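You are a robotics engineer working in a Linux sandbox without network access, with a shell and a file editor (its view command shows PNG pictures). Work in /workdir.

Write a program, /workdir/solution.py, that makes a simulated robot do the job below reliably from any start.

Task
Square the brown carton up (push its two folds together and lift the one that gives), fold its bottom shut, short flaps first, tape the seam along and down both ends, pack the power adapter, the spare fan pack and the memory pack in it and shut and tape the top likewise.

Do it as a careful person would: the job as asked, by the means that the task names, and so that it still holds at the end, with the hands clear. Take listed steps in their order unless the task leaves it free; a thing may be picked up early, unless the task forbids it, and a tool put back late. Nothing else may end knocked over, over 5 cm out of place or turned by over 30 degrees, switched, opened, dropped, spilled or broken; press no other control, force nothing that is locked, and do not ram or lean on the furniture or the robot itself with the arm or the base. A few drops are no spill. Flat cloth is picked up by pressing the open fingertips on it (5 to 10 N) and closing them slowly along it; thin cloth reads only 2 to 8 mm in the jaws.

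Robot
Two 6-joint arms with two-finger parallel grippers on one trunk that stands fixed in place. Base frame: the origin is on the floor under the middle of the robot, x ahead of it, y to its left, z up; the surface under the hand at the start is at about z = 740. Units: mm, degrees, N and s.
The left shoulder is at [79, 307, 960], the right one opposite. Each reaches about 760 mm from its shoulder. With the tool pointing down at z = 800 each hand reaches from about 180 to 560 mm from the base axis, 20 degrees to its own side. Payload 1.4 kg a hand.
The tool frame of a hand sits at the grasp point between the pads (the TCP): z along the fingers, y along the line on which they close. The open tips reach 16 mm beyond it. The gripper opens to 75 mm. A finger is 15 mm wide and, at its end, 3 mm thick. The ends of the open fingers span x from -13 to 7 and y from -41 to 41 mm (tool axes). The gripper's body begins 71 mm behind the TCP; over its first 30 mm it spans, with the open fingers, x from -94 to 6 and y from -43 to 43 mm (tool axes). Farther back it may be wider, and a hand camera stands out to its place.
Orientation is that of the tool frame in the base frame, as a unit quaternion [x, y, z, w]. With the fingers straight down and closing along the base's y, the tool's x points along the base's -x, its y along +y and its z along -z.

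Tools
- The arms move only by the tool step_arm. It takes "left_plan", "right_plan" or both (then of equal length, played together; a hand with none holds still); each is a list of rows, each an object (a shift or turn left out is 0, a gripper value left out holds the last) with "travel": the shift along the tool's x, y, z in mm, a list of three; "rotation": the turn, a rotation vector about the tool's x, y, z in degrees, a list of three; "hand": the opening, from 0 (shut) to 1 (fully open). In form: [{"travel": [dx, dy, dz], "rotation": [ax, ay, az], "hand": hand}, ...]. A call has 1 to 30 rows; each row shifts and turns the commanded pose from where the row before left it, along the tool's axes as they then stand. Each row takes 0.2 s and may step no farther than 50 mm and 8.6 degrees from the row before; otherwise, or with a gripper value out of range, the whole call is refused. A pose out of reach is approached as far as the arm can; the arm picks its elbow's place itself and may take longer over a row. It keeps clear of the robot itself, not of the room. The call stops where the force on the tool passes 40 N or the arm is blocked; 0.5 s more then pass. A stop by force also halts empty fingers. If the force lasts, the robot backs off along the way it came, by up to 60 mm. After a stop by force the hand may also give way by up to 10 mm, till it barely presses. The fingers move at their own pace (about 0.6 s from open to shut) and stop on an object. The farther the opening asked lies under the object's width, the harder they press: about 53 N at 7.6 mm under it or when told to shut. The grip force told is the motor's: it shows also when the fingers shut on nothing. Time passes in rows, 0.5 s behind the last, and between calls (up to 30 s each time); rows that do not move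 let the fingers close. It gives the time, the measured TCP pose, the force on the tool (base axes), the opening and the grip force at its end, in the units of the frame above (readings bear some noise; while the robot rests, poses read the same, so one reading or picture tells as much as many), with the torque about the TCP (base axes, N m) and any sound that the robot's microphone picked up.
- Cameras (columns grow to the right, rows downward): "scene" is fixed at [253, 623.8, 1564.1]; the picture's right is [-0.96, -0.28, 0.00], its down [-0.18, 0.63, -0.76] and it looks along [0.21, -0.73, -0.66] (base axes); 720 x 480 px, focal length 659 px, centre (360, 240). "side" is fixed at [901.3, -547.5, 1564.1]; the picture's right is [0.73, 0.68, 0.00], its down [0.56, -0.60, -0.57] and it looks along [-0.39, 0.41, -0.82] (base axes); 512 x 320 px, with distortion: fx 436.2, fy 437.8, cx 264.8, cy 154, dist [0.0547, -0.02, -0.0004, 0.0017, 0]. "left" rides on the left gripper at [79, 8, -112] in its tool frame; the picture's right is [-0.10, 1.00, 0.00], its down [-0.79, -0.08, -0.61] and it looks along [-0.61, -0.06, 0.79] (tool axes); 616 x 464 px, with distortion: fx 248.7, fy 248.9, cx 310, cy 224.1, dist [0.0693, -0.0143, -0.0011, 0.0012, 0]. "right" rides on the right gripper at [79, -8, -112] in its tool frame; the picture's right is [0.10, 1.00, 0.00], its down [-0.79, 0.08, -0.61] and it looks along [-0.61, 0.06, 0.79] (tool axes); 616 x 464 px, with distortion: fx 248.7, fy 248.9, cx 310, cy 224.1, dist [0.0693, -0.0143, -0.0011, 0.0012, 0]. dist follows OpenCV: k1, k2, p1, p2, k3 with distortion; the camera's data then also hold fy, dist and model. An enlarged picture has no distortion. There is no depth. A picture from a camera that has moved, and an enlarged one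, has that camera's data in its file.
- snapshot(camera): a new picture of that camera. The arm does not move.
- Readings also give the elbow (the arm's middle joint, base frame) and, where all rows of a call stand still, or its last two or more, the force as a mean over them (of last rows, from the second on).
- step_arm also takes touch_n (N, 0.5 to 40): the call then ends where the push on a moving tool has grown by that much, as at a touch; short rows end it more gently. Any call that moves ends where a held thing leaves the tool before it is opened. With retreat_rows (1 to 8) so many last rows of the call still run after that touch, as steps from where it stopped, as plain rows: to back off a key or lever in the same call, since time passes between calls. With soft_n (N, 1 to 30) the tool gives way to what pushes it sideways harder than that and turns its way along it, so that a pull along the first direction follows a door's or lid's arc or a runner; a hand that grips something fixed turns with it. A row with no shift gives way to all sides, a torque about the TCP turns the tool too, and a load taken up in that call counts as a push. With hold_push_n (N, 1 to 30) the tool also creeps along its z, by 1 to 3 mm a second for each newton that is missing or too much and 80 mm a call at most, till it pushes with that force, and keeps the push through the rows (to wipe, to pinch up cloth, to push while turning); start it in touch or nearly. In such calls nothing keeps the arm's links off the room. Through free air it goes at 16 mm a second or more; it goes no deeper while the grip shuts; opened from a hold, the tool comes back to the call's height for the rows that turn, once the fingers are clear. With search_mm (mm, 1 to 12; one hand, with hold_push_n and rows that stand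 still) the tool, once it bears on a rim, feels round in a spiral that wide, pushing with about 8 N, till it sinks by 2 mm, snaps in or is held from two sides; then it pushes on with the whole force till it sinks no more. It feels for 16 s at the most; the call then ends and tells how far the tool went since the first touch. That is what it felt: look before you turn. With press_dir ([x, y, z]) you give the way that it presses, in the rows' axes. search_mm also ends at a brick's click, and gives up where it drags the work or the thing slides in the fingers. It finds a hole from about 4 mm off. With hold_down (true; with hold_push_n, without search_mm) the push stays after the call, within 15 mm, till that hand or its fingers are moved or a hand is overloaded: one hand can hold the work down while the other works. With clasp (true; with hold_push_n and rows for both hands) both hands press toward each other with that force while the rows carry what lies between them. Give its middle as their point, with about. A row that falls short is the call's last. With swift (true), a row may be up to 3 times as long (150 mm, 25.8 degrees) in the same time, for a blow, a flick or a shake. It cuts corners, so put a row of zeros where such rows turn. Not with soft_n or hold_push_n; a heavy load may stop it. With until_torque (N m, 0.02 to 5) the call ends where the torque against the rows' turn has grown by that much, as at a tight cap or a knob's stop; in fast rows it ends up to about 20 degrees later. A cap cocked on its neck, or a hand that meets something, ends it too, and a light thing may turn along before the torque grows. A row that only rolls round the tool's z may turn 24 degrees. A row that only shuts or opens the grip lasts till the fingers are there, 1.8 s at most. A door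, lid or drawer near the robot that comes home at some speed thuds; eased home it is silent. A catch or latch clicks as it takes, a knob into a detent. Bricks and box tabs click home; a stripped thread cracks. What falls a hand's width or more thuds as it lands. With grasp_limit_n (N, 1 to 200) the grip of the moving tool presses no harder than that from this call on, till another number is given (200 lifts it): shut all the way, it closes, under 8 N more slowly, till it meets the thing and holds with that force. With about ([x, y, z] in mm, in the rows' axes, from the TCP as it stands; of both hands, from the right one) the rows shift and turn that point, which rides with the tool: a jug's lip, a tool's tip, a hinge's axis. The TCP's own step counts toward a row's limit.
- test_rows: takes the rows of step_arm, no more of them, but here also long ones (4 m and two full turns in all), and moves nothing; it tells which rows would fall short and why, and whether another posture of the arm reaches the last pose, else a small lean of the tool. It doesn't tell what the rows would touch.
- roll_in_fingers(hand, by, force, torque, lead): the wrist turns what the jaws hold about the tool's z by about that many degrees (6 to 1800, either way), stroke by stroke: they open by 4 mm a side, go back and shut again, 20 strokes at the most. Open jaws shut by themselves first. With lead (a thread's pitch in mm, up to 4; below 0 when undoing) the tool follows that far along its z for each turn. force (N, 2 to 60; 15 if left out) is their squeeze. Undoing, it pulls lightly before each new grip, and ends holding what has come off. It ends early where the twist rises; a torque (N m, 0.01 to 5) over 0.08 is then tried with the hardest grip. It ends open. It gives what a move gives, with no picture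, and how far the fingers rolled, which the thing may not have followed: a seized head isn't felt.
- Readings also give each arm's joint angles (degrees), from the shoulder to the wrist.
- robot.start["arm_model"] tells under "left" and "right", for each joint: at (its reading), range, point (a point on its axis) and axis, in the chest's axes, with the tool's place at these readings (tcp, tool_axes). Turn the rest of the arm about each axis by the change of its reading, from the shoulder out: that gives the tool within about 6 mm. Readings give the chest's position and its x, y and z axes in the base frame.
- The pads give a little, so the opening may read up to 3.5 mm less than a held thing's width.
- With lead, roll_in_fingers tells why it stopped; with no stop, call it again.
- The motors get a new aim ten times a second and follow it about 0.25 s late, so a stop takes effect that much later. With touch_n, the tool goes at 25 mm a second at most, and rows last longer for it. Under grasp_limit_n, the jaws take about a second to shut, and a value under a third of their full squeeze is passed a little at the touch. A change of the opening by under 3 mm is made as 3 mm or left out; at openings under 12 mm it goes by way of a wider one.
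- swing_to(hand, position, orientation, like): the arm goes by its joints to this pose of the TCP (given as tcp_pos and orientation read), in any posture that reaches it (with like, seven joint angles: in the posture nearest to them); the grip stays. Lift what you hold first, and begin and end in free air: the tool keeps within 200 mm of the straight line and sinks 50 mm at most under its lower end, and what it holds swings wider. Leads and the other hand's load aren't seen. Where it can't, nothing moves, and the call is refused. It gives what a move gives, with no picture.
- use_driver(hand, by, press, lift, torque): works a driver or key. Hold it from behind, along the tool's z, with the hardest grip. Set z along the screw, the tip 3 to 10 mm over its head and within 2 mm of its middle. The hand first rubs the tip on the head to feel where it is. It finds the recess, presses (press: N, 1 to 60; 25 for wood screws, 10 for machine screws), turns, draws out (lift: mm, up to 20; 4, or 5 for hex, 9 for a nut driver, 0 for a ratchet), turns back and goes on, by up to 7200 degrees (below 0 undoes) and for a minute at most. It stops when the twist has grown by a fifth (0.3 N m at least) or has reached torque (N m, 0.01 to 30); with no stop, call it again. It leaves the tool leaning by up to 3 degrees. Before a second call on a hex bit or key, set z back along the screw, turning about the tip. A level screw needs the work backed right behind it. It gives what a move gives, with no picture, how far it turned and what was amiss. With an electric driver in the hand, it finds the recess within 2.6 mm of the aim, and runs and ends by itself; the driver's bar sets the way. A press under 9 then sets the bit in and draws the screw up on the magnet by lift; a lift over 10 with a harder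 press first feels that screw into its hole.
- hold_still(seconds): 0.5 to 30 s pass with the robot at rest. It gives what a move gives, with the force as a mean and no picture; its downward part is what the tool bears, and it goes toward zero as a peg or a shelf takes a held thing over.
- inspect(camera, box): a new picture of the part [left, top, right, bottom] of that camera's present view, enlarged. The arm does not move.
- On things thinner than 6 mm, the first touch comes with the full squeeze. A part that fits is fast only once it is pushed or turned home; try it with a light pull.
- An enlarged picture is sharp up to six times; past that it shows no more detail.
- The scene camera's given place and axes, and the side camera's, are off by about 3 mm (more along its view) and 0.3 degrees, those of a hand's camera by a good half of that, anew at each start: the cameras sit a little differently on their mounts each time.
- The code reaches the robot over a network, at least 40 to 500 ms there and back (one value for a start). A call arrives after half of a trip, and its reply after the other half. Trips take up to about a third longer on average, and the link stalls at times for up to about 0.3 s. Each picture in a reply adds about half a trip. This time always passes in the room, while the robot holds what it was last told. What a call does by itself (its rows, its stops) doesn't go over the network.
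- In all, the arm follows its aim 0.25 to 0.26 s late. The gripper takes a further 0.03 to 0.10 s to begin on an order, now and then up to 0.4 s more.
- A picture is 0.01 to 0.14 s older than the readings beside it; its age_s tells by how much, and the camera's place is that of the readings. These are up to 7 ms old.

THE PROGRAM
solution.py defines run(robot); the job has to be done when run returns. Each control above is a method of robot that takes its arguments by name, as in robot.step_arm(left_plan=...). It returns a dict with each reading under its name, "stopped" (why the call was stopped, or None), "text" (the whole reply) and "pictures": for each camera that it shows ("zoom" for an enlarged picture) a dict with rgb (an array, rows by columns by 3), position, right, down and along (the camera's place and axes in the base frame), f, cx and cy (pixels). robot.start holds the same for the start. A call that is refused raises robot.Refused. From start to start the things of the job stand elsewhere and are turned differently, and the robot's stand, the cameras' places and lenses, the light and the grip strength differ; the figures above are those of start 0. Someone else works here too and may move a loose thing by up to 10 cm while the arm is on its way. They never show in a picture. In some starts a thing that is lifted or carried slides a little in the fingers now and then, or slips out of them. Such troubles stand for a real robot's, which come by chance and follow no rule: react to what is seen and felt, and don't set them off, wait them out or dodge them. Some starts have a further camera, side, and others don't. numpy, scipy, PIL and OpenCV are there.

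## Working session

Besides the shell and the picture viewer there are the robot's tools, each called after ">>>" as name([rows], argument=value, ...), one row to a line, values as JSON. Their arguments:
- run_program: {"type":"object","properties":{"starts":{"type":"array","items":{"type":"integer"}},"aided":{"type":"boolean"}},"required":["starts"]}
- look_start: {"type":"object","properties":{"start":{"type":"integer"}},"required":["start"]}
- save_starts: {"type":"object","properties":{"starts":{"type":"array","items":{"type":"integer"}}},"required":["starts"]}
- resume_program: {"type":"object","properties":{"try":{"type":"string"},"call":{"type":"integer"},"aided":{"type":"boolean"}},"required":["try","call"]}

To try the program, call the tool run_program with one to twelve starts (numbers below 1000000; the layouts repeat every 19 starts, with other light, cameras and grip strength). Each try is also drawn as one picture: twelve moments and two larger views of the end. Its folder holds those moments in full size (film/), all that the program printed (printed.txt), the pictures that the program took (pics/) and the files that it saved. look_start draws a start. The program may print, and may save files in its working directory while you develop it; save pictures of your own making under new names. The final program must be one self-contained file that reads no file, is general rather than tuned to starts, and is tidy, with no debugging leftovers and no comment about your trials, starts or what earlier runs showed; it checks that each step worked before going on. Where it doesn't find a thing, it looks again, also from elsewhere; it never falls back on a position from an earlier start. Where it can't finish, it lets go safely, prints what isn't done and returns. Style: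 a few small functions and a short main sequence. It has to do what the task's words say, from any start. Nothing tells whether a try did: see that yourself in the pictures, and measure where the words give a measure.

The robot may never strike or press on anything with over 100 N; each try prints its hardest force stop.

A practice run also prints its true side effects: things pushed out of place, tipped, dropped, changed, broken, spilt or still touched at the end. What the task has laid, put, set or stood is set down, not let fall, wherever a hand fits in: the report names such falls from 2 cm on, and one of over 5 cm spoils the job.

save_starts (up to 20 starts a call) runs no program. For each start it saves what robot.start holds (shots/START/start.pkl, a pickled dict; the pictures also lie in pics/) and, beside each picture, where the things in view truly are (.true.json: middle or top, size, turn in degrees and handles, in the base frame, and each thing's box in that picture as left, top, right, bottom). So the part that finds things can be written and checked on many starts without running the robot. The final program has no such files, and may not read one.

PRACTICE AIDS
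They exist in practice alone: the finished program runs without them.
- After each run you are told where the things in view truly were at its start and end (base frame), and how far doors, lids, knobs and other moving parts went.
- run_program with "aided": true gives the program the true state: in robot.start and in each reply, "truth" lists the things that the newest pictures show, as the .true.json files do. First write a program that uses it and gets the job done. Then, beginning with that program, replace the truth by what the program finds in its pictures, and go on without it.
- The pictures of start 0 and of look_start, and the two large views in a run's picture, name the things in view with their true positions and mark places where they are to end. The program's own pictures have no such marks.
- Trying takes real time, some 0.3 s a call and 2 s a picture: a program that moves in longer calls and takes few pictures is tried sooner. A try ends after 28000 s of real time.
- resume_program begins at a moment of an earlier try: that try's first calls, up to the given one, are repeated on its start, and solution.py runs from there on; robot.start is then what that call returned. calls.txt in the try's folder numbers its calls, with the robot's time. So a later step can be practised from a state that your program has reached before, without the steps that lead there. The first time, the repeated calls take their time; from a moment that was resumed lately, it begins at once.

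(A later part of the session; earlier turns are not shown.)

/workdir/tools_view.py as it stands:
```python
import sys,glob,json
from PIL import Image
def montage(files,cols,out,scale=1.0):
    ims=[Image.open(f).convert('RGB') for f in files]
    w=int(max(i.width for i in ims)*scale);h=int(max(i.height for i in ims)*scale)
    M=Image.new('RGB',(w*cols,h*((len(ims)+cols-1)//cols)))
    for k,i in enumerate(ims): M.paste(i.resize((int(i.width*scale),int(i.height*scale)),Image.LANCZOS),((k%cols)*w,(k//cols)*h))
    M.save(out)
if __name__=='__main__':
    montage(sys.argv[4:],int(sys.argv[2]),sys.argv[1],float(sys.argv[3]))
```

```bash
cd /workdir/dev && for f in e22.py e24.py e26.py e29.py e30.py e31.py e33.py e34.py fake.py t7.py lib.py layouts.py; do echo "#### $f"; cat $f; done; python3 layouts.py
```

```text
#### e22.py
def run(robot):
    try: go(robot)
    except SystemExit: print('ABORT')
def gtruth(g, r=None):
    t = truth(g, r).get('red tape gun'); return t and (t['centre'], t['yaw'], t['tilt'])
def go(robot):
    g, s = begin(robot, ('037', 'long-1'))
    C = cshow(g)
    G = pose((402, -512, 777), rot('z', 6)); G2 = pose((385, -490, 777), rot('z', 42))
    H1 = gun_hold(25, -50, -1); H = gun_hold(18)
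    up = lambda z: pose((0, 0, z))
    g.move(right=[up(150) @ G @ H1, up(60) @ G @ H1], grips={'right': 55})
    g.move(right=up(2) @ G @ H1, step=12)
    g.play({'right': [g.cmd['right']] * 4}, {'right': 0}, grasp_limit_n=200); print(g.width('right'))
    g.move(right=[gun_cmd(up(15) @ G, H1), gun_cmd(up(15) @ G2, H1), gun_cmd(up(2) @ G2, H1), G2 @ H1], step=8, turn=4)
    g.grip('right', 55)
    g.move(right=up(70) @ G2 @ H1)
    g.move(right=[up(70) @ G2 @ gun_hold(0, -50, -1) @ pose(R=rot('z', 0))])
    T = g.cmd['right']; q = joints_for('right', T); q2 = joints_for('right', up(70) @ G2 @ H); print(q, q2)
    g.play({'right': [link_frames('right', q + (q2 - q) * t)[-1] for t in np.linspace(0, 1, 28)[1:]]})
    G2 = pose((388, -490, 777), rot('z', 42))
    g.move(right=[up(50) @ G2 @ H, up(2) @ G2 @ H], step=12); show(g)
    g.play({'right': [g.cmd['right']] * 4}, {'right': 0}); print(g.width('right'))
    g.move(right=gun_cmd(up(120) @ G2, H), step=12)
    A = C @ gun_at((-175, 0, 40), 96, 180)
    g.move(right=gun_cmd(A, H), step=15, turn=4); gshow(g, H)
    checkpoint(g, 'gun', H=H)
    RL = aim((-1, 0, -0.22), (0, 0, -1)); O = (6, 0, 16)
    g.move(left=[press('left', C, RL, (60, 0, 150), offset=O), press('left', C, RL, (25, -4, 105), offset=O)], grips={'left': 24})
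    print(joints_for('left', g.cmd['left'])); zoom(g, 'side', C[:3, 3] + (0, 0, 80), 250)
    g.move(left=[press('left', C, RL, (25, -2, 70), (0, 0, -8), O), press('left', C, RL, (25, 0, 47.5), (0, 0, -17), O)], step=6); C = cshow(g)
    gshow(g, H)
    checkpoint(g, 'ready', H=H)
    zoom(g, 'side', C[:3, 3] + (0, 0, 80), 350)
#### e24.py
def run(robot):
    try: go(robot)
    except SystemExit: print('ABORT')
def tape(g, C, H, s, F=5, gap=0, nose=None, pull=0):
    p, d = on_path(s, gap)
    t = np.array([-d[2], 0, d[0]])
    return gun_cmd(C @ gun_at(p, nose or nose_at(s), 180), H, C[:3, :3] @ (F * d + pull * t))
def tshow(g, C, H, tag):
    G = inv(C) @ g.read('right') @ inv(H)
    cshow(g, f'{tag} roller {apply(G, ROLLER)} nose {math.degrees(math.atan2(-G[2, 0], G[2, 1])):.0f} Fc {C[:3, :3].T @ g.force("right")}')
    x = [l for l in g.last['text'].split('\n') if not l.startswith(('time', 'left_', 'right_', 'chest', 'left j', 'right j', 'taken', 'stops so'))]
    if x: print('     ', x)
def go(robot):
    g, s = begin(robot, ('041', 'ready')); H = s['H']
    C = cshow(g)
    RL = aim((-1, 0, -1.2), (0, 0, -1)); O = (0, 0, 16)
    g.move(left=[press('left', C, RL, (45, -6, 66), (0, 0, -6), O)], right=tape(g, C, H, -175, 0, 25), grips={'left': 42}, step=8, turn=3); cshow(g)
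    g.move(left=[press('left', C, RL, (60, -4, 47.5), (0, 0, -17), O)], step=6); C = cshow(g)
    checkpoint(g, 'held', H=H, C=C)
    for s, F, gap in ((-175, 0, 10), (-175, 5, 0), (-150, 5, 0), (-130, 5, 0), (-113, 8, 0), (-80, 10, 0), (-40, 10, 0)):
        g.move(right=tape(g, C, H, s, F, gap), step=5, turn=3); tshow(g, C, H, s)
        if s in (-130, -40) or F == 5 and s == -175: zoom(g, 'scene', apply(C, (-100, 0, 50)), 160); zoom(g, 'side', apply(C, (-100, 0, 50)), 160)
    checkpoint(g, 'mid', H=H, C=C)
    print(list(truth(g)))
#### e26.py
def run(robot):
    try: go(robot)
    except SystemExit: print('ABORT')
def go(robot):
    g, s = begin(robot, ('042', 'held')); H = s['H']
    C = cshow(g)
    RL = aim((-1, 0, -1.2), (0, 0, -1)); O = (0, 0, 16)
    g.move(left=press('left', C, RL, (70, -4, 52), (0, 0, -5), O), right=rol(g, C, H, (-150, 0, 5), 96), step=10)
    d = g.read('left')[:3, :3].T @ (0, 0, -1)
    g.play({'left': [g.cmd['left']] * 15}, hold_push_n=16, press_dir=d.tolist(), hold_down=True); C = cshow(g); show(g)
    checkpoint(g, 'held', H=H, C=C)
    for p, nose, F in (((-130, 0, 5), 96, (0, 0, 0)), ((-125, 0, 5), 96, (4, 0, 0)), ((-125, 0, 5), 96, (7, 0, 0)), ((-125, 0, 25), 96, (7, 0, 0)), ((-125, 0, 45), 96, (5, 0, 0)), ((-125, 0, 65), 90, (0, 0, 0)), ((-100, 0, 68), 80, (0, 0, 0)), ((-100, 0, 59), 75, (0, 0, -8)), ((-50, 0, 59), 65, (0, 0, -8))):
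        g.move(right=rol(g, C, H, p, nose, F), step=5, turn=3); tshow(g, C, H, p)
        if p[2] in (45, 68) or p[0] == -50: zoom(g, 'scene', apply(C, (-100, 0, 40)), 130); zoom(g, 'side', apply(C, (-100, 0, 40)), 130)
    checkpoint(g, 'mid', H=H, C=C)
#### e29.py
def run(robot):
    try: go(robot)
    except SystemExit: print('ABORT')
def go(robot):
    g, s = begin(robot, ('044', 'held')); H = s['H']; C = s['C']; fixcmd(g, H)
    for p, nose, F in (((-140, 5, -20), 96, (0, 0, 0)), ((-123, 5, -20), 96, (2, 0, 0)), ((-123, 5, -20), 96, (4, 0, 0)), ((-123, 5, -5), 96, (4, 0, 0)), ((-123, 5, 10), 96, (4, 0, 0)), ((-123, 5, 10), 96, (6, 0, 0)), ((-123, 5, 25), 96, (6, 0, 0)), ((-123, 5, 40), 96, (4, 0, 0)), ((-125, 5, 50), 96, (0, 0, 0))):
        g.move(right=rol(g, C, H, p, nose, F), step=5, turn=3); tshow(g, C, H, (p, F[0]))
        if p[2] in (-5, 25, 50): zoom(g, 'scene', apply(C, (-110, 0, 20)), 100)
    checkpoint(g, 'end', H=H, C=C)
#### e30.py
def run(robot):
    try: go(robot)
    except SystemExit: print('ABORT')
def go(robot):
    g, s = begin(robot, ('048', 'end')); H = s['H']; C = s['C']
    def way(*pts):
        for p, nose, F in pts:
            g.move(right=rol(g, C, H, p, nose, F), step=5, turn=3); tshow(g, C, H, (p, F))
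    way(((-122, 4, 66), 88, (0, 0, 0)), ((-104, 4, 66), 80, (0, 0, 0)), ((-102, 4, 58), 76, (0, 0, -5)), ((-60, 3, 58), 66, (1, 0, -8)))
    RE = aim((-0.5, 0.7, -0.5), (0, 0, -1))
    T = g.cmd['left']; show(g)
    g.move(left=[pose((0, 0, 10)) @ T]); show(g)
    g.move(left=[C @ pose((40, -10, 70)) @ inv(C) @ g.read('left')]); show(g)
    g.cmd['left'] = g.read('left')
    g.move(left=press('left', C, RE, (50, -130, 100)), grips={'left': 0}); show(g)
    way(((100, 1, 58), 50, (1.5, 0, -8)))
    g.move(left=[press('left', C, RE, (10, -58, 70)), press('left', C, RE, (10, -56, 47), (0, 0, -4))], step=10); hold(g, 'left', 12); show(g)
    checkpoint(g, 'corner', H=H, C=C)
    way(((115, 1, 58), 46, (1, 0, -4)), ((133, 1, 52), 42, (0, 0, -1)), ((130, 1, 35), 40, (-1, 0, -1)), ((125, 1, 30), 40, (-4, 0, -1)), ((125, 1, 15), 40, (-4, 0, -1)), ((125, 1, 0), 40, (-4, 0, -1)), ((125, 1, -15), 40, (-4, 0, -1)))
    checkpoint(g, 'low', H=H, C=C)
    zoom(g, 'side', apply(C, (110, 0, 20)), 200)
    way(((125, 1, -15), 50, (-3, 0, -1)), ((128, 1, -15), 60, (-3, 0, -1)), ((132, 1, -15), 70, (-3, 0, -1)), ((150, 1, -15), 70, (0, 0, 0)), ((175, 1, 0), 70, (0, 0, 0)))
    zoom(g, 'side', apply(C, (110, 0, 20)), 200); zoom(g, 'scene', apply(C, (110, 0, 20)), 200)
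    checkpoint(g, 'cut', H=H, C=C)
#### e31.py
def run(robot):
    try: go(robot)
    except SystemExit: print('ABORT')
def go(robot):
    g, s = begin(robot, ('049', 'corner')); H = s['H']; C = s['C']
    def way(*pts):
        for p, nose, F in pts:
            g.move(right=rol(g, C, H, p, nose, F), step=4, turn=3); tshow(g, C, H, (p, F))
    way(((136, -5, 44), 40, (0, 0, 0)), ((133, -5, 28), 24, (0, 0, 0)))
    way(*[((122, -5, z), 24, (-4, 0, 0)) for z in (28, 18, 8, -2, -12, -22)])
    print(truth(g).get('red tape gun'))
    way(*[((123, -3, -22), n, (-3, 0, 0)) for n in (36, 48, 60)], ((160, -3, -20), 58, (0, 0, 0)))
    endwall(g, C, H)
#### e33.py
def run(robot):
    try: go(robot)
    except SystemExit: print('ABORT')
def rolled(g, C, tag):
    N = carton_truth(g)
    if N is None: print(tag, 'unseen'); return
    D = inv(C) @ N
    print(tag, 'c', D[:3, 3].round(), 'rx', round(math.degrees(math.atan2(D[2, 1], D[1, 1]))), 'X', (D[:3, 0] * 57).round(), 'tips', [apply(inv(N) @ g.read(h), (0, 0, 16)).round().tolist() for h in SIDE], 'F', [(C[:3, :3].T @ g.force(h)).round().tolist() for h in SIDE])
def go(robot):
    g, s = begin(robot, ('049', 'cut')); H = s['H']; C = s['C']
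    up = lambda z: pose((0, 0, z))
    leave(g, 'left', press('left', C, aim((-0.5, 0.7, -0.5), (0, 0, -1)), (50, -130, 110)))
    g.move(right=[rol(g, C, H, (170, 0, 110), 60), rol(g, C, H, (-130, 0, 110), 70), rol(g, C, H, (-190, 0, 60), 80), rol(g, C, H, (-175, 0, 40), 96)])
    G2 = pose((388, -490, 777), rot('z', 42))
    g.move(right=gun_cmd(up(120) @ G2, H), step=15, turn=5)
    g.move(right=[gun_cmd(up(4) @ G2, H), G2 @ H], step=10); g.grip('right', 55); g.move(right=up(100) @ G2 @ H)
    C = cshow(g)
    RR = rot('x', -58) @ aim((math.sin(math.radians(38)), 0, -math.cos(math.radians(38))), (0, -1, 0))
    RL = aim((-1, 0, -1), (0, 1, 0))
    R = lambda x, y, z, F=0, up=0: pushing('right', C @ tip_at((-x, y, z - 121), RR), C[:3, :3] @ (F, 0, up))
    L = lambda x, y, z, F=0, up=0: pushing('left', C @ tip_at((x, y, z - 121), RL), C[:3, :3] @ (-F, 0, up))
    T = g.cmd['right']; q = joints_for('right', T); q2 = joints_for('right', R(190, 55, 150)); print(q, q2)
    g.play({'right': [link_frames('right', q + (q2 - q) * t)[-1] for t in np.linspace(0, 1, 28)[1:]]}, {'right': 0})
    g.move(left=[L(170, 0, 240), L(150, 55, 95)], right=[R(170, 55, 120), R(150, 55, 95)]); rolled(g, C, 'near')
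    checkpoint(g, 'near', C=C)
    both = lambda *a, **k: g.move(L(*a), R(*a), **k)
    both(114, 55, 95, step=6); rolled(g, C, 'touch')
    both(114, 55, 95, 8, step=6); rolled(g, C, 'clasp')
    zoom(g, 'side', C[:3, 3], 300)
    for y, z in ((55, 110), (50, 125), (40, 140), (30, 155), (20, 170), (20, 185)):
        both(114, y, z, 8, 0.5, step=6); rolled(g, C, z)
    zoom(g, 'side', C[:3, 3], 300)
    checkpoint(g, 'air', C=C)
#### e34.py
def run(robot):
    try: go(robot)
    except SystemExit: print('ABORT')
def rolled(g, C, tag):
    N = carton_truth(g)
    if N is None: print(tag, 'unseen'); return
    D = inv(C) @ N
    print(tag, 'c', D[:3, 3].round(), 'rx', round(math.degrees(math.atan2(D[2, 1], D[1, 1]))), 'X', (D[:3, 0] * 57).round(), 'tips', [apply(inv(N) @ g.read(h), (0, 0, 16)).round().tolist() for h in SIDE], 'F', [(C[:3, :3].T @ g.force(h)).round().tolist() for h in SIDE])
def go(robot):
    g, s = begin(robot, ('054', 'air')); C = s['C']
    RR = rot('x', -58) @ aim((math.sin(math.radians(38)), 0, -math.cos(math.radians(38))), (0, -1, 0))
    RL = aim((-1, 0, -1), (0, 1, 0))
    R = lambda x, y, z, F=0, up=0: pushing('right', C @ tip_at((-x, y, z - 121), RR), C[:3, :3] @ (F, 0, up))
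    L = lambda x, y, z, F=0, up=0: pushing('left', C @ tip_at((x, y, z - 121), RL), C[:3, :3] @ (-F, 0, up))
    both = lambda *a, **k: g.move(L(*a), R(*a), **k)
    both(114, 95, 172, 8, 0.5, step=8); rolled(g, C, 'over')
    for th in (108, 118, 130, 142, 155, 168, 180):
        _, y, z = (0, 70, -4) - rot('x', th) @ (0, -136.5, 71.5)
        both(114, y, z, 8, 0, step=6); rolled(g, C, (th, round(y), round(z)))
    both(114, y, z + 4, 0, 0, step=6); rolled(g, C, 'soft')
    both(150, y, z + 10, step=10); rolled(g, C, 'off')
    checkpoint(g, 'upright', C=C)
    cshow(g, '', zoom(g, 'side', C[:3, 3], 300))
#### fake.py
"""Ideal robot and ideal looks for reach and clearance checks."""
exec(open('/workdir/dev/lib.py').read())
class Ideal:
    Refused=RuntimeError
    def __init__(s,start):
        s.start=start; s.T={h:pose(start[h+'_tcp_pos'],Rotation.from_quat(start[h+'_orientation']).as_matrix()) for h in SIDE}; s.w={h:75 for h in SIDE}; s.rows=s.calls=s.pics=0; s.cell=None
    def reply(s):
        r=dict(stopped=None,text='heard: rip, rip, rip, snap',pictures=s.start['pictures'],time=0)
        for h in SIDE:
            T=s.T[h]
            if s.cell and s.cell.arms[h].held is not None:
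                a=s.cell.arms[h]; q=joints_for(h,T); T=link_frames(h,q+a.sag(q))[-1]
            r.update({h+'_tcp_pos':T[:3,3].tolist(),h+'_orientation':Rotation.from_matrix(T[:3,:3]).as_quat(),h+'_gripper_width':s.w[h],h+'_wrist_force':[0,0,0],h+'_torque':[0,0,0]})
        return r
    def step_arm(s,left_plan=None,right_plan=None,**k):
        s.calls+=1; s.rows+=len(left_plan or right_plan)
        for h,p in (('left',left_plan),('right',right_plan)):
            for r in p or []:
                assert np.linalg.norm(r['travel'])<=50 and np.linalg.norm(r['rotation'])<=8.6,r
                s.T[h]=s.T[h]@pose(r['travel'],from_rotvec(r['rotation']))
                if 'hand' in r: s.w[h]=r['hand']*75
        return s.reply()
    def snapshot(s,camera): s.pics+=1; return s.reply()
    def hold_still(s,seconds): return s.reply()
def ideal_cell(s):
    st=load(f'/workdir/shots/{s}/start.pkl'); r=Ideal(st); c=Cell(r); r.cell=c; T=things(s)
    b=np.array(T['grey work board']['centre'],float); t=T.get('brown carton',{'centre':b+(-30,75,0),'yaw':-90})
    true={c.board:flat_pose(b[0],b[1],TOP,0),c.gun:flat_pose(b[0]-4,b[1]-308,777,6),
          c.carton:flat_pose(*t['centre'][:2],TOP,t['yaw']+90)@pose((0,0,3.5),LYING)@pose((-75,-2.6,0))}
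    for p in c.packs:
        t=T[{'fan pack':'spare fan pack'}.get(p.name,p.name)]; true[p]=lying_at(p,*t['centre'][:2],t['yaw']+90)
    def see(view,thing,near=None,reach=0):
        if thing in true: thing.place=true.pop(thing)
        c.belief.reset(thing,np.full(6+len(thing.values),0.5)); return 1.0
    c.see=see; c.prepared=lambda e,p:None
    return c
#### t7.py
exec(open('/workdir/dev/fake.py').read())
for s in (0,2,6,9):
    c=ideal_cell(s); t0=time.time()
    go=Arm.go
    def g(self,T,width=None):
        go(self,T,width); print('   ',self.name,self.q.round(),self.place[:3,3].round(),round(self.clearance(self.q)))
    Arm.go=g if s==0 else go
    survey(c)
    for t in c.packs: find(c.left,t)
    find(c.right,c.gun)
    Arm.go=go
    print(s,c.robot.rows,c.robot.calls,c.robot.pics,time.time()-t0)
#### lib.py
import glob
for _f in sorted(glob.glob('/workdir/src/[a-x]_*.py')): exec(compile(open(_f).read(),_f,'exec'))
import pickle,json,time
from PIL import Image
np.set_printoptions(precision=1, suppress=True, linewidth=220)
def load(f):
    f=glob.glob(f)[0] if '*' in f else f
    return pickle.load(open(f,'rb'))
def save(im,f='/workdir/v/a.png'): Image.fromarray(np.asarray(im).astype(np.uint8)).save(f)
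def sheet(ims,cols=3,scale=1,f='/workdir/v/a.png'):
    ims=[cv2.resize(i,(int(616*scale),int(464*scale)),interpolation=cv2.INTER_AREA) for i in ims]
    ims+=[0*ims[0]]*(-len(ims)%cols); save(np.vstack([np.hstack(ims[k:k+cols]) for k in range(0,len(ims),cols)]),f)
def things(s):
    d={}
    for k in (s%19,s%19+19):
        for f in glob.glob(f'/workdir/shots/{k}/pics/*.true.json'):
            for t in json.load(open(f))['things']: d.setdefault(t['name'],t)
    return d
class Fake:
    def __init__(s,start): s.start=start
def overlay(v,things,text=''):
    im=(v.rgb*(0.55+0.45*v.inside[...,None])).astype(np.uint8).copy()
    for t in things:
        if t.place is None: continue
        parts=[apply(inv(v.place)@t.place,p) for p in t.parts()]
        e,s,n=outline(v,parts,3)
        for p in outline_pixels(v,parts,e,s): im[int(round(p[1])),int(round(p[0]))]=(255,0,255)
    cv2.putText(im,text,(5,im.shape[0]-8),0,0.7,(255,255,0),2)
    return im
FLAT_R=np.array([[0,0,-1.],[1,0,0],[0,-1,0]])
#### layouts.py
import json,glob
import numpy as np
def things(s):
    T={}
    for f in sorted(glob.glob(f'/workdir/shots/{s}/pics/*.true.json')):
        for t in json.load(open(f))['things']: T.setdefault(t['name'],t)
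    return T
if __name__=='__main__':
  for s in range(39):
    T=things(s); o=f'{s:2d} '
    for k in ('brown carton','red tape gun','grey work board','power adapter','spare fan pack','memory pack'):
        t=T.get(k); o+= (f"{k[:5]} ({t['centre'][0]:.0f},{t['centre'][1]:.0f}) {t['yaw']:.0f}".ljust(23) if t else ' '*23)
    print(o)
 0 brown (474,-205) -90   red t (501,-589) 6     grey  (504,-280) -90   power (619,-30) -39    spare (492,3) -49      memor (507,146) -27    
 1 brown (430,-105) -90                          grey  (460,-180) -90   power (510,75) 26      spare (349,150) 178    memor (450,245) 96     
 2 brown (330,-55) -90                           grey  (360,-130) -90   power (452,132) -87    spare (217,118) -120   memor (444,279) 72     
 3 brown (475,-74) -90                           grey  (506,-149) -90   power (617,122) -73    spare (390,85) 96      memor (596,264) 158    
 4 brown (430,-105) -90                          grey  (460,-180) -90   power (544,69) -1      spare (401,140) 161    memor (487,242) -82    
 5 brown (468,-107) -90                          grey  (499,-182) -90   power (589,81) -87     spare (471,53) -75     memor (544,207) 148    
 6 brown (380,-255) -90                          grey  (410,-330) -90   power (502,-68) -87    spare (301,-81) 83     memor (468,81) -47     
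 7 brown (391,-60) -105                          grey  (402,-121) -90   power (506,168) -148   spare (297,154) 53     memor (388,223) -179   
 8                                               grey  (410,-330) -90   power (502,-68) -87    spare (357,-94) 87     memor (350,10) 171     
 9 brown (526,-183) -90                          grey  (556,-258) -90   power (690,-16) -9     spare (429,-16) -115   memor (677,125) -95    
10 brown (430,-205) -90                          grey  (460,-280) -90   power (500,-30) -175   spare (318,-42) -43    memor (596,96) -84     
11 brown (426,-93) -99                           grey  (460,-180) -90   power (552,82) -87     spare (316,104) 111    memor (534,178) -30    
12 brown (420,-173) -90                          grey  (449,-248) -90   power (542,14) -87     spare (433,142) 56     memor (590,101) -62    
13 brown (468,-108) -90                          grey  (497,-183) -90   power (545,80) 82      spare (398,91) -164    memor (461,189) 108    
14 brown (480,-155) -90                          grey  (510,-230) -90   power (550,10) 119     spare (359,22) 127     memor (514,159) -58    
15 brown (375,-129) -90                          grey  (405,-204) -90   power (526,106) -71    spare (302,67) -155    memor (420,240) -104   
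16 brown (529,-128) -95                          grey  (554,-230) -89   power (643,33) -86     spare (667,137) 150    memor (549,171) -50    
17 brown (380,-155) -90                          grey  (410,-230) -90   power (521,80) 72      spare (333,8) -106     memor (347,149) 93     
18 brown (430,-105) -90                          grey  (460,-180) -90   power (605,129) -88    spare (354,84) -59     memor (545,238) -17    
19 brown (474,-205) -90   red t (501,-589) 6     grey  (504,-280) -90   power (619,-30) -39    spare (492,3) -49      memor (507,146) -27    
20 brown (430,-105) -90   red t (456,-488) 6     grey  (460,-180) -90   power (510,75) 26      spare (349,150) 178    memor (450,245) 96     
21 brown (330,-55) -90                           grey  (360,-130) -90   power (452,132) -87    spare (217,118) -120   memor (444,279) 72     
22 brown (475,-74) -90                           grey  (506,-149) -90   power (617,122) -73    spare (390,85) 96      memor (596,264) 158    
23 brown (430,-105) -90   red t (456,-488) 6     grey  (460,-180) -90   power (544,69) -1      spare (401,140) 161    memor (487,242) -82    
24 brown (468,-107) -90                          grey  (499,-182) -90   power (589,81) -87     spare (471,53) -75     memor (544,207) 148    
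25                                               grey  (410,-330) -90   power (502,-68) -87    spare (301,-81) 83     memor (468,81) -47     
26 brown (391,-60) -105                          grey  (402,-121) -90   power (506,168) -148   spare (297,154) 53     memor (388,223) -179   
27 brown (380,-255) -90                          grey  (410,-330) -90   power (502,-68) -87    spare (357,-94) 87     memor (350,10) 171     
28 brown (526,-183) -90                          grey  (556,-258) -90   power (690,-16) -9     spare (429,-16) -115   memor (677,125) -95    
29 brown (430,-205) -90                          grey  (460,-280) -90   power (500,-30) -175   spare (318,-42) -43    memor (596,96) -84     
30 brown (426,-93) -99    red t (456,-488) 6     grey  (460,-180) -90   power (552,82) -87     spare (316,104) 111    memor (534,178) -30    
31 brown (420,-173) -90                          grey  (449,-248) -90   power (542,14) -87     spare (433,142) 56     memor (590,101) -62    
32 brown (468,-108) -90                          grey  (497,-183) -90   power (545,80) 82      spare (398,91) -164    memor (461,189) 108    
33 brown (480,-155) -90                          grey  (510,-230) -90   power (550,10) 119     spare (359,22) 127     memor (514,159) -58    
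34 brown (375,-129) -90                          grey  (405,-204) -90   power (526,106) -71    spare (302,67) -155    memor (420,240) -104   
35 brown (529,-128) -95   red t (554,-539) 7     grey  (554,-230) -89   power (643,33) -86     spare (667,137) 150    memor (549,171) -50    
36 brown (380,-155) -90                          grey  (410,-230) -90   power (521,80) 72      spare (333,8) -106     memor (347,149) 93     
37 brown (430,-105) -90                          grey  (460,-180) -90   power (605,129) -88    spare (354,84) -59     memor (545,238) -17    
38 brown (474,-205) -90                          grey  (504,-280) -90   power (619,-30) -39    spare (492,3) -49      memor (507,146) -27    
```

```bash
cd /workdir && ls runs | tail -15 && ls start0/pics && ls runs/055* runs/058* | head -60; cat log.sh pics.sh dev/replay.py
```

```text
050_start15
051_start15
052_start15
053_start15
054_start15
055_start15
056_start0
056_start15
056_start2
056_start6
057_start0
057_start15
057_start2
057_start9
058_start0
000_left.json
000_left.png
000_right.json
000_right.png
000_scene.json
000_scene.png
000_side.json
000_side.png
runs/055_start15:
calls.txt
cp_upright.pkl
film
film.png
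log.txt
pics
printed.txt
s01__side.pkl
s01__side.png
solution.py

runs/058_start0:
calls.txt
film
film.png
log.txt
pics
printed.txt
s001.jpg
s001.pkl
s002.jpg
s002.pkl
s003.jpg
s003.pkl
s004.jpg
s004.pkl
s005.jpg
s005.pkl
s006.jpg
s006.pkl
s007.jpg
s007.pkl
s008.jpg
s008.pkl
s009.jpg
s009.pkl
s010.jpg
s010.pkl
s011.jpg
s011.pkl
s012.jpg
s012.pkl
s013.jpg
s013.pkl
s014.jpg
s014.pkl
s015.jpg
s015.pkl
s016.jpg
s016.pkl
s017.jpg
s017.pkl
s018.jpg
s018.pkl
s019.jpg
s019.pkl
s020.jpg
s020.pkl
s021.jpg
#!/bin/bash
# log.sh [start]: log of the newest try (of that start)
cd /workdir; cat $(ls -d runs/*start${1:-*} | tail -1)/log.txt
#!/bin/bash
# pics.sh start cols scale n1 n2 ...: montage of pictures of the newest try of that start
cd /workdir; d=$(ls -d runs/*start$1 | tail -1); c=$2; s=$3; shift 3; f=""
for n in "$@"; do f="$f $d/s$(printf %03d $n).jpg"; done
python3 tools_view.py v/a.png $c $s $f
"""replay.py RUN n1 n2 ...: redo logged looks offline"""
import sys,os
exec(open('/workdir/dev/lib.py').read())
os.chdir('/tmp'); _ov=overlay
src=open('/workdir/src/z_dbg.py').read(); exec(src[:src.index('_see, _update')]); print=builtins.print
def replay(f,verbose=True):
    d=load(f); st=d['state']; c=Cell(Counted(type('R',(),dict(start=st['cell']['last'],Refused=None)))); restore(c,st)
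    t={i.name:i for i in [c.board,c.carton,c.gun]+c.packs}[d['thing']]; eye=c.scene if d['eye']=='scene' else c.arms[d['eye']]
    v=c.prepared(eye,d['picture']); fits=[]; F=Belief.fit
    def fit(self,view,thing,place):
        r=F(self,view,thing,place); fits.append((r,place)); return r
    Belief.fit=fit; r=c.see(v,t,*d['args'],**d['options']); Belief.fit=F
    if verbose: print(f[-8:-4],t.name,[(round(a.share,2),a.count) for a,_ in fits],round(r,1),against_truth(t))
    if r>1e9 and fits:
        a,p=max(fits,key=lambda p:p[0].share*p[0].count); t.place=p; t.correct(a.change)
    return c,v,t,r
if __name__=='__main__':
    ims=[]
    for n in sys.argv[2:]:
        c,v,t,r=replay(glob.glob(f'/workdir/runs/{sys.argv[1]}*/s{int(n):03d}.pkl')[0])
        ims+=[overlay(v,[t],n),np.uint8(255*t.colours(v)[0]*(0.5+0.5*v.free))[...,None].repeat(3,2)]
    sheet(ims,4 if len(ims)>2 else 2,0.75 if len(ims)>2 else 1.2)
```

View /workdir/start0/pics/000_scene.png

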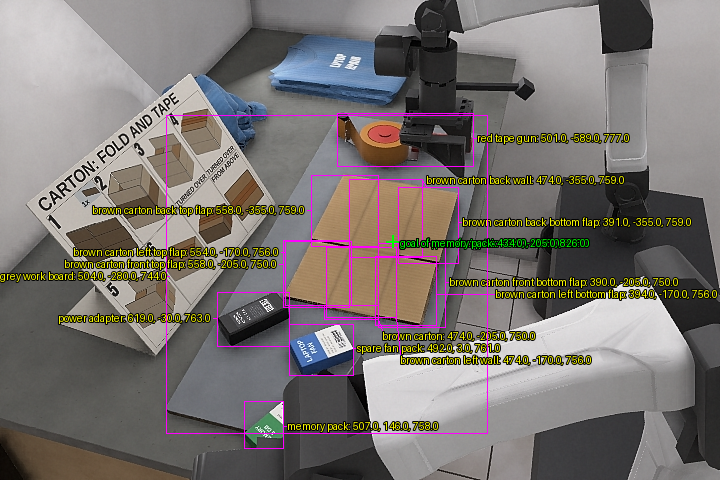

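```bash
cd /workdir && ls runs | head -70 | tr '\n' ' '; echo; for d in runs/013*; do echo "## $d"; cut -c1-210 $d/printed.txt | head -32; done
```

```text
002_start6 004_start23 005_start1 006_start4 007_start4 008_start4 009_start4 010_start4 011_start4 012_start4 013_start15 014_start23 015_start23 016_start23 017_start23 018_start23 019_start15 020_start15 021_start23 022_start15 023_start15 024_start15 025_start15 026_start15 027_start15 028_start15 029_start15 030_start15 031_start15 032_start15 033_start15 034_start15 035_start15 036_start15 037_start15 038_start15 039_start15 040_start15 041_start15 042_start15 043_start15 044_start15 045_start15 046_start15 047_start15 048_start15 049_start15 050_start15 051_start15 052_start15 053_start15 054_start15 055_start15 056_start0 056_start15 056_start2 056_start6 057_start0 057_start15 057_start2 057_start9 058_start0 
## runs/013_start15
```

```bash
cd /workdir && cut -c1-170 runs/037*/printed.txt | head -50; cat dev/geom.py
```

```text
"""Offline point clouds of the arms, for clearance checks."""
exec(open('/workdir/dev/core.py').read())
from scipy.spatial import cKDTree
def _box(lo, hi, n=12):
    g = np.stack(np.meshgrid(*[np.linspace(a, b, max(2, int((b - a) / n) + 1)) for a, b in zip(lo, hi)]), -1).reshape(-1, 3)
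    return g[((g == lo) | (g == hi)).any(1)]
def _rod(a, b, r, n=12):
    a, b = np.array(a, float), np.array(b, float); R = aim(b - a, (0.3, 0.5, 0.81))
    return np.array([a + t * (b - a) + r * (R[:, 0] * math.cos(u) + R[:, 1] * math.sin(u)) for t in np.linspace(0, 1, max(2, int(np.linalg.norm(b - a) / n))) for u in np.linspace(0, 6.28, max(4, int(6.28 * r / n)), endpoint=False)])
_c = {}
def hand_cloud(hand, width):
    k = hand, round(width / 5)
    if k not in _c:
        w = width / 2; f = []
        for t in np.linspace(0, 1, 9):
            for x in np.linspace(-4 - 78 * t, 4 + 2 * t, 2 + int(7 * t)):
                f += [(x, s * (w + y), 16 - 78 * t) for s in (1, -1) for y in (0, 3 + 23 * t)]
        _c[k] = np.vstack([f, _box((-94, -48, -101), (6, 48, -71)), _rod((-44, 0, -100), (-44, 0, -170), 33), _box((64, 8 * SIDE[hand] - 15, -127), (94, 8 * SIDE[hand] + 15, -97)), _rod((-10, 0, -130), (70, 8 * SIDE[hand], -115), 6)])
    return _c[k]
def arm_cloud(hand, T, width):
    pts = [apply(T, hand_cloud(hand, width))]
    q = joints_for(hand, T)
    if q is not None:
        f = link_frames(hand, q); o = [F[:3, 3] for F in f]
        pts += [_rod(o[3], o[2], 38, 20), _rod(o[2], apply(f[1], (-60, 0, 0)), 30, 20), _rod(o[3] - 35 * f[3][:3, 0], o[3] + 35 * f[3][:3, 0], 33, 20), _rod(o[2] - 40 * f[2][:3, 1], o[2] + 40 * f[2][:3, 1], 33, 20)]
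    return np.vstack(pts)
def gap(A, B): return cKDTree(A).query(B)[0].min()
GUN = np.vstack([_rod((36, 9, -24), (36, 9, 28), 54, 10), _rod((36, 9, -24), (36, 9, 28), 28, 14), _rod((141.5, -50.5, -28), (141.5, -50.5, 25), 12, 8), _box((-153, -28.5, -17), (-28, -6.5, 17), 10),
                 _rod((130, -25, -25), (130, -25, 25), 2), _box((-30, -45, -29), (100, 10, -27), 10), _rod((90, -30, -28), (141, -50, -28), 12)])
```

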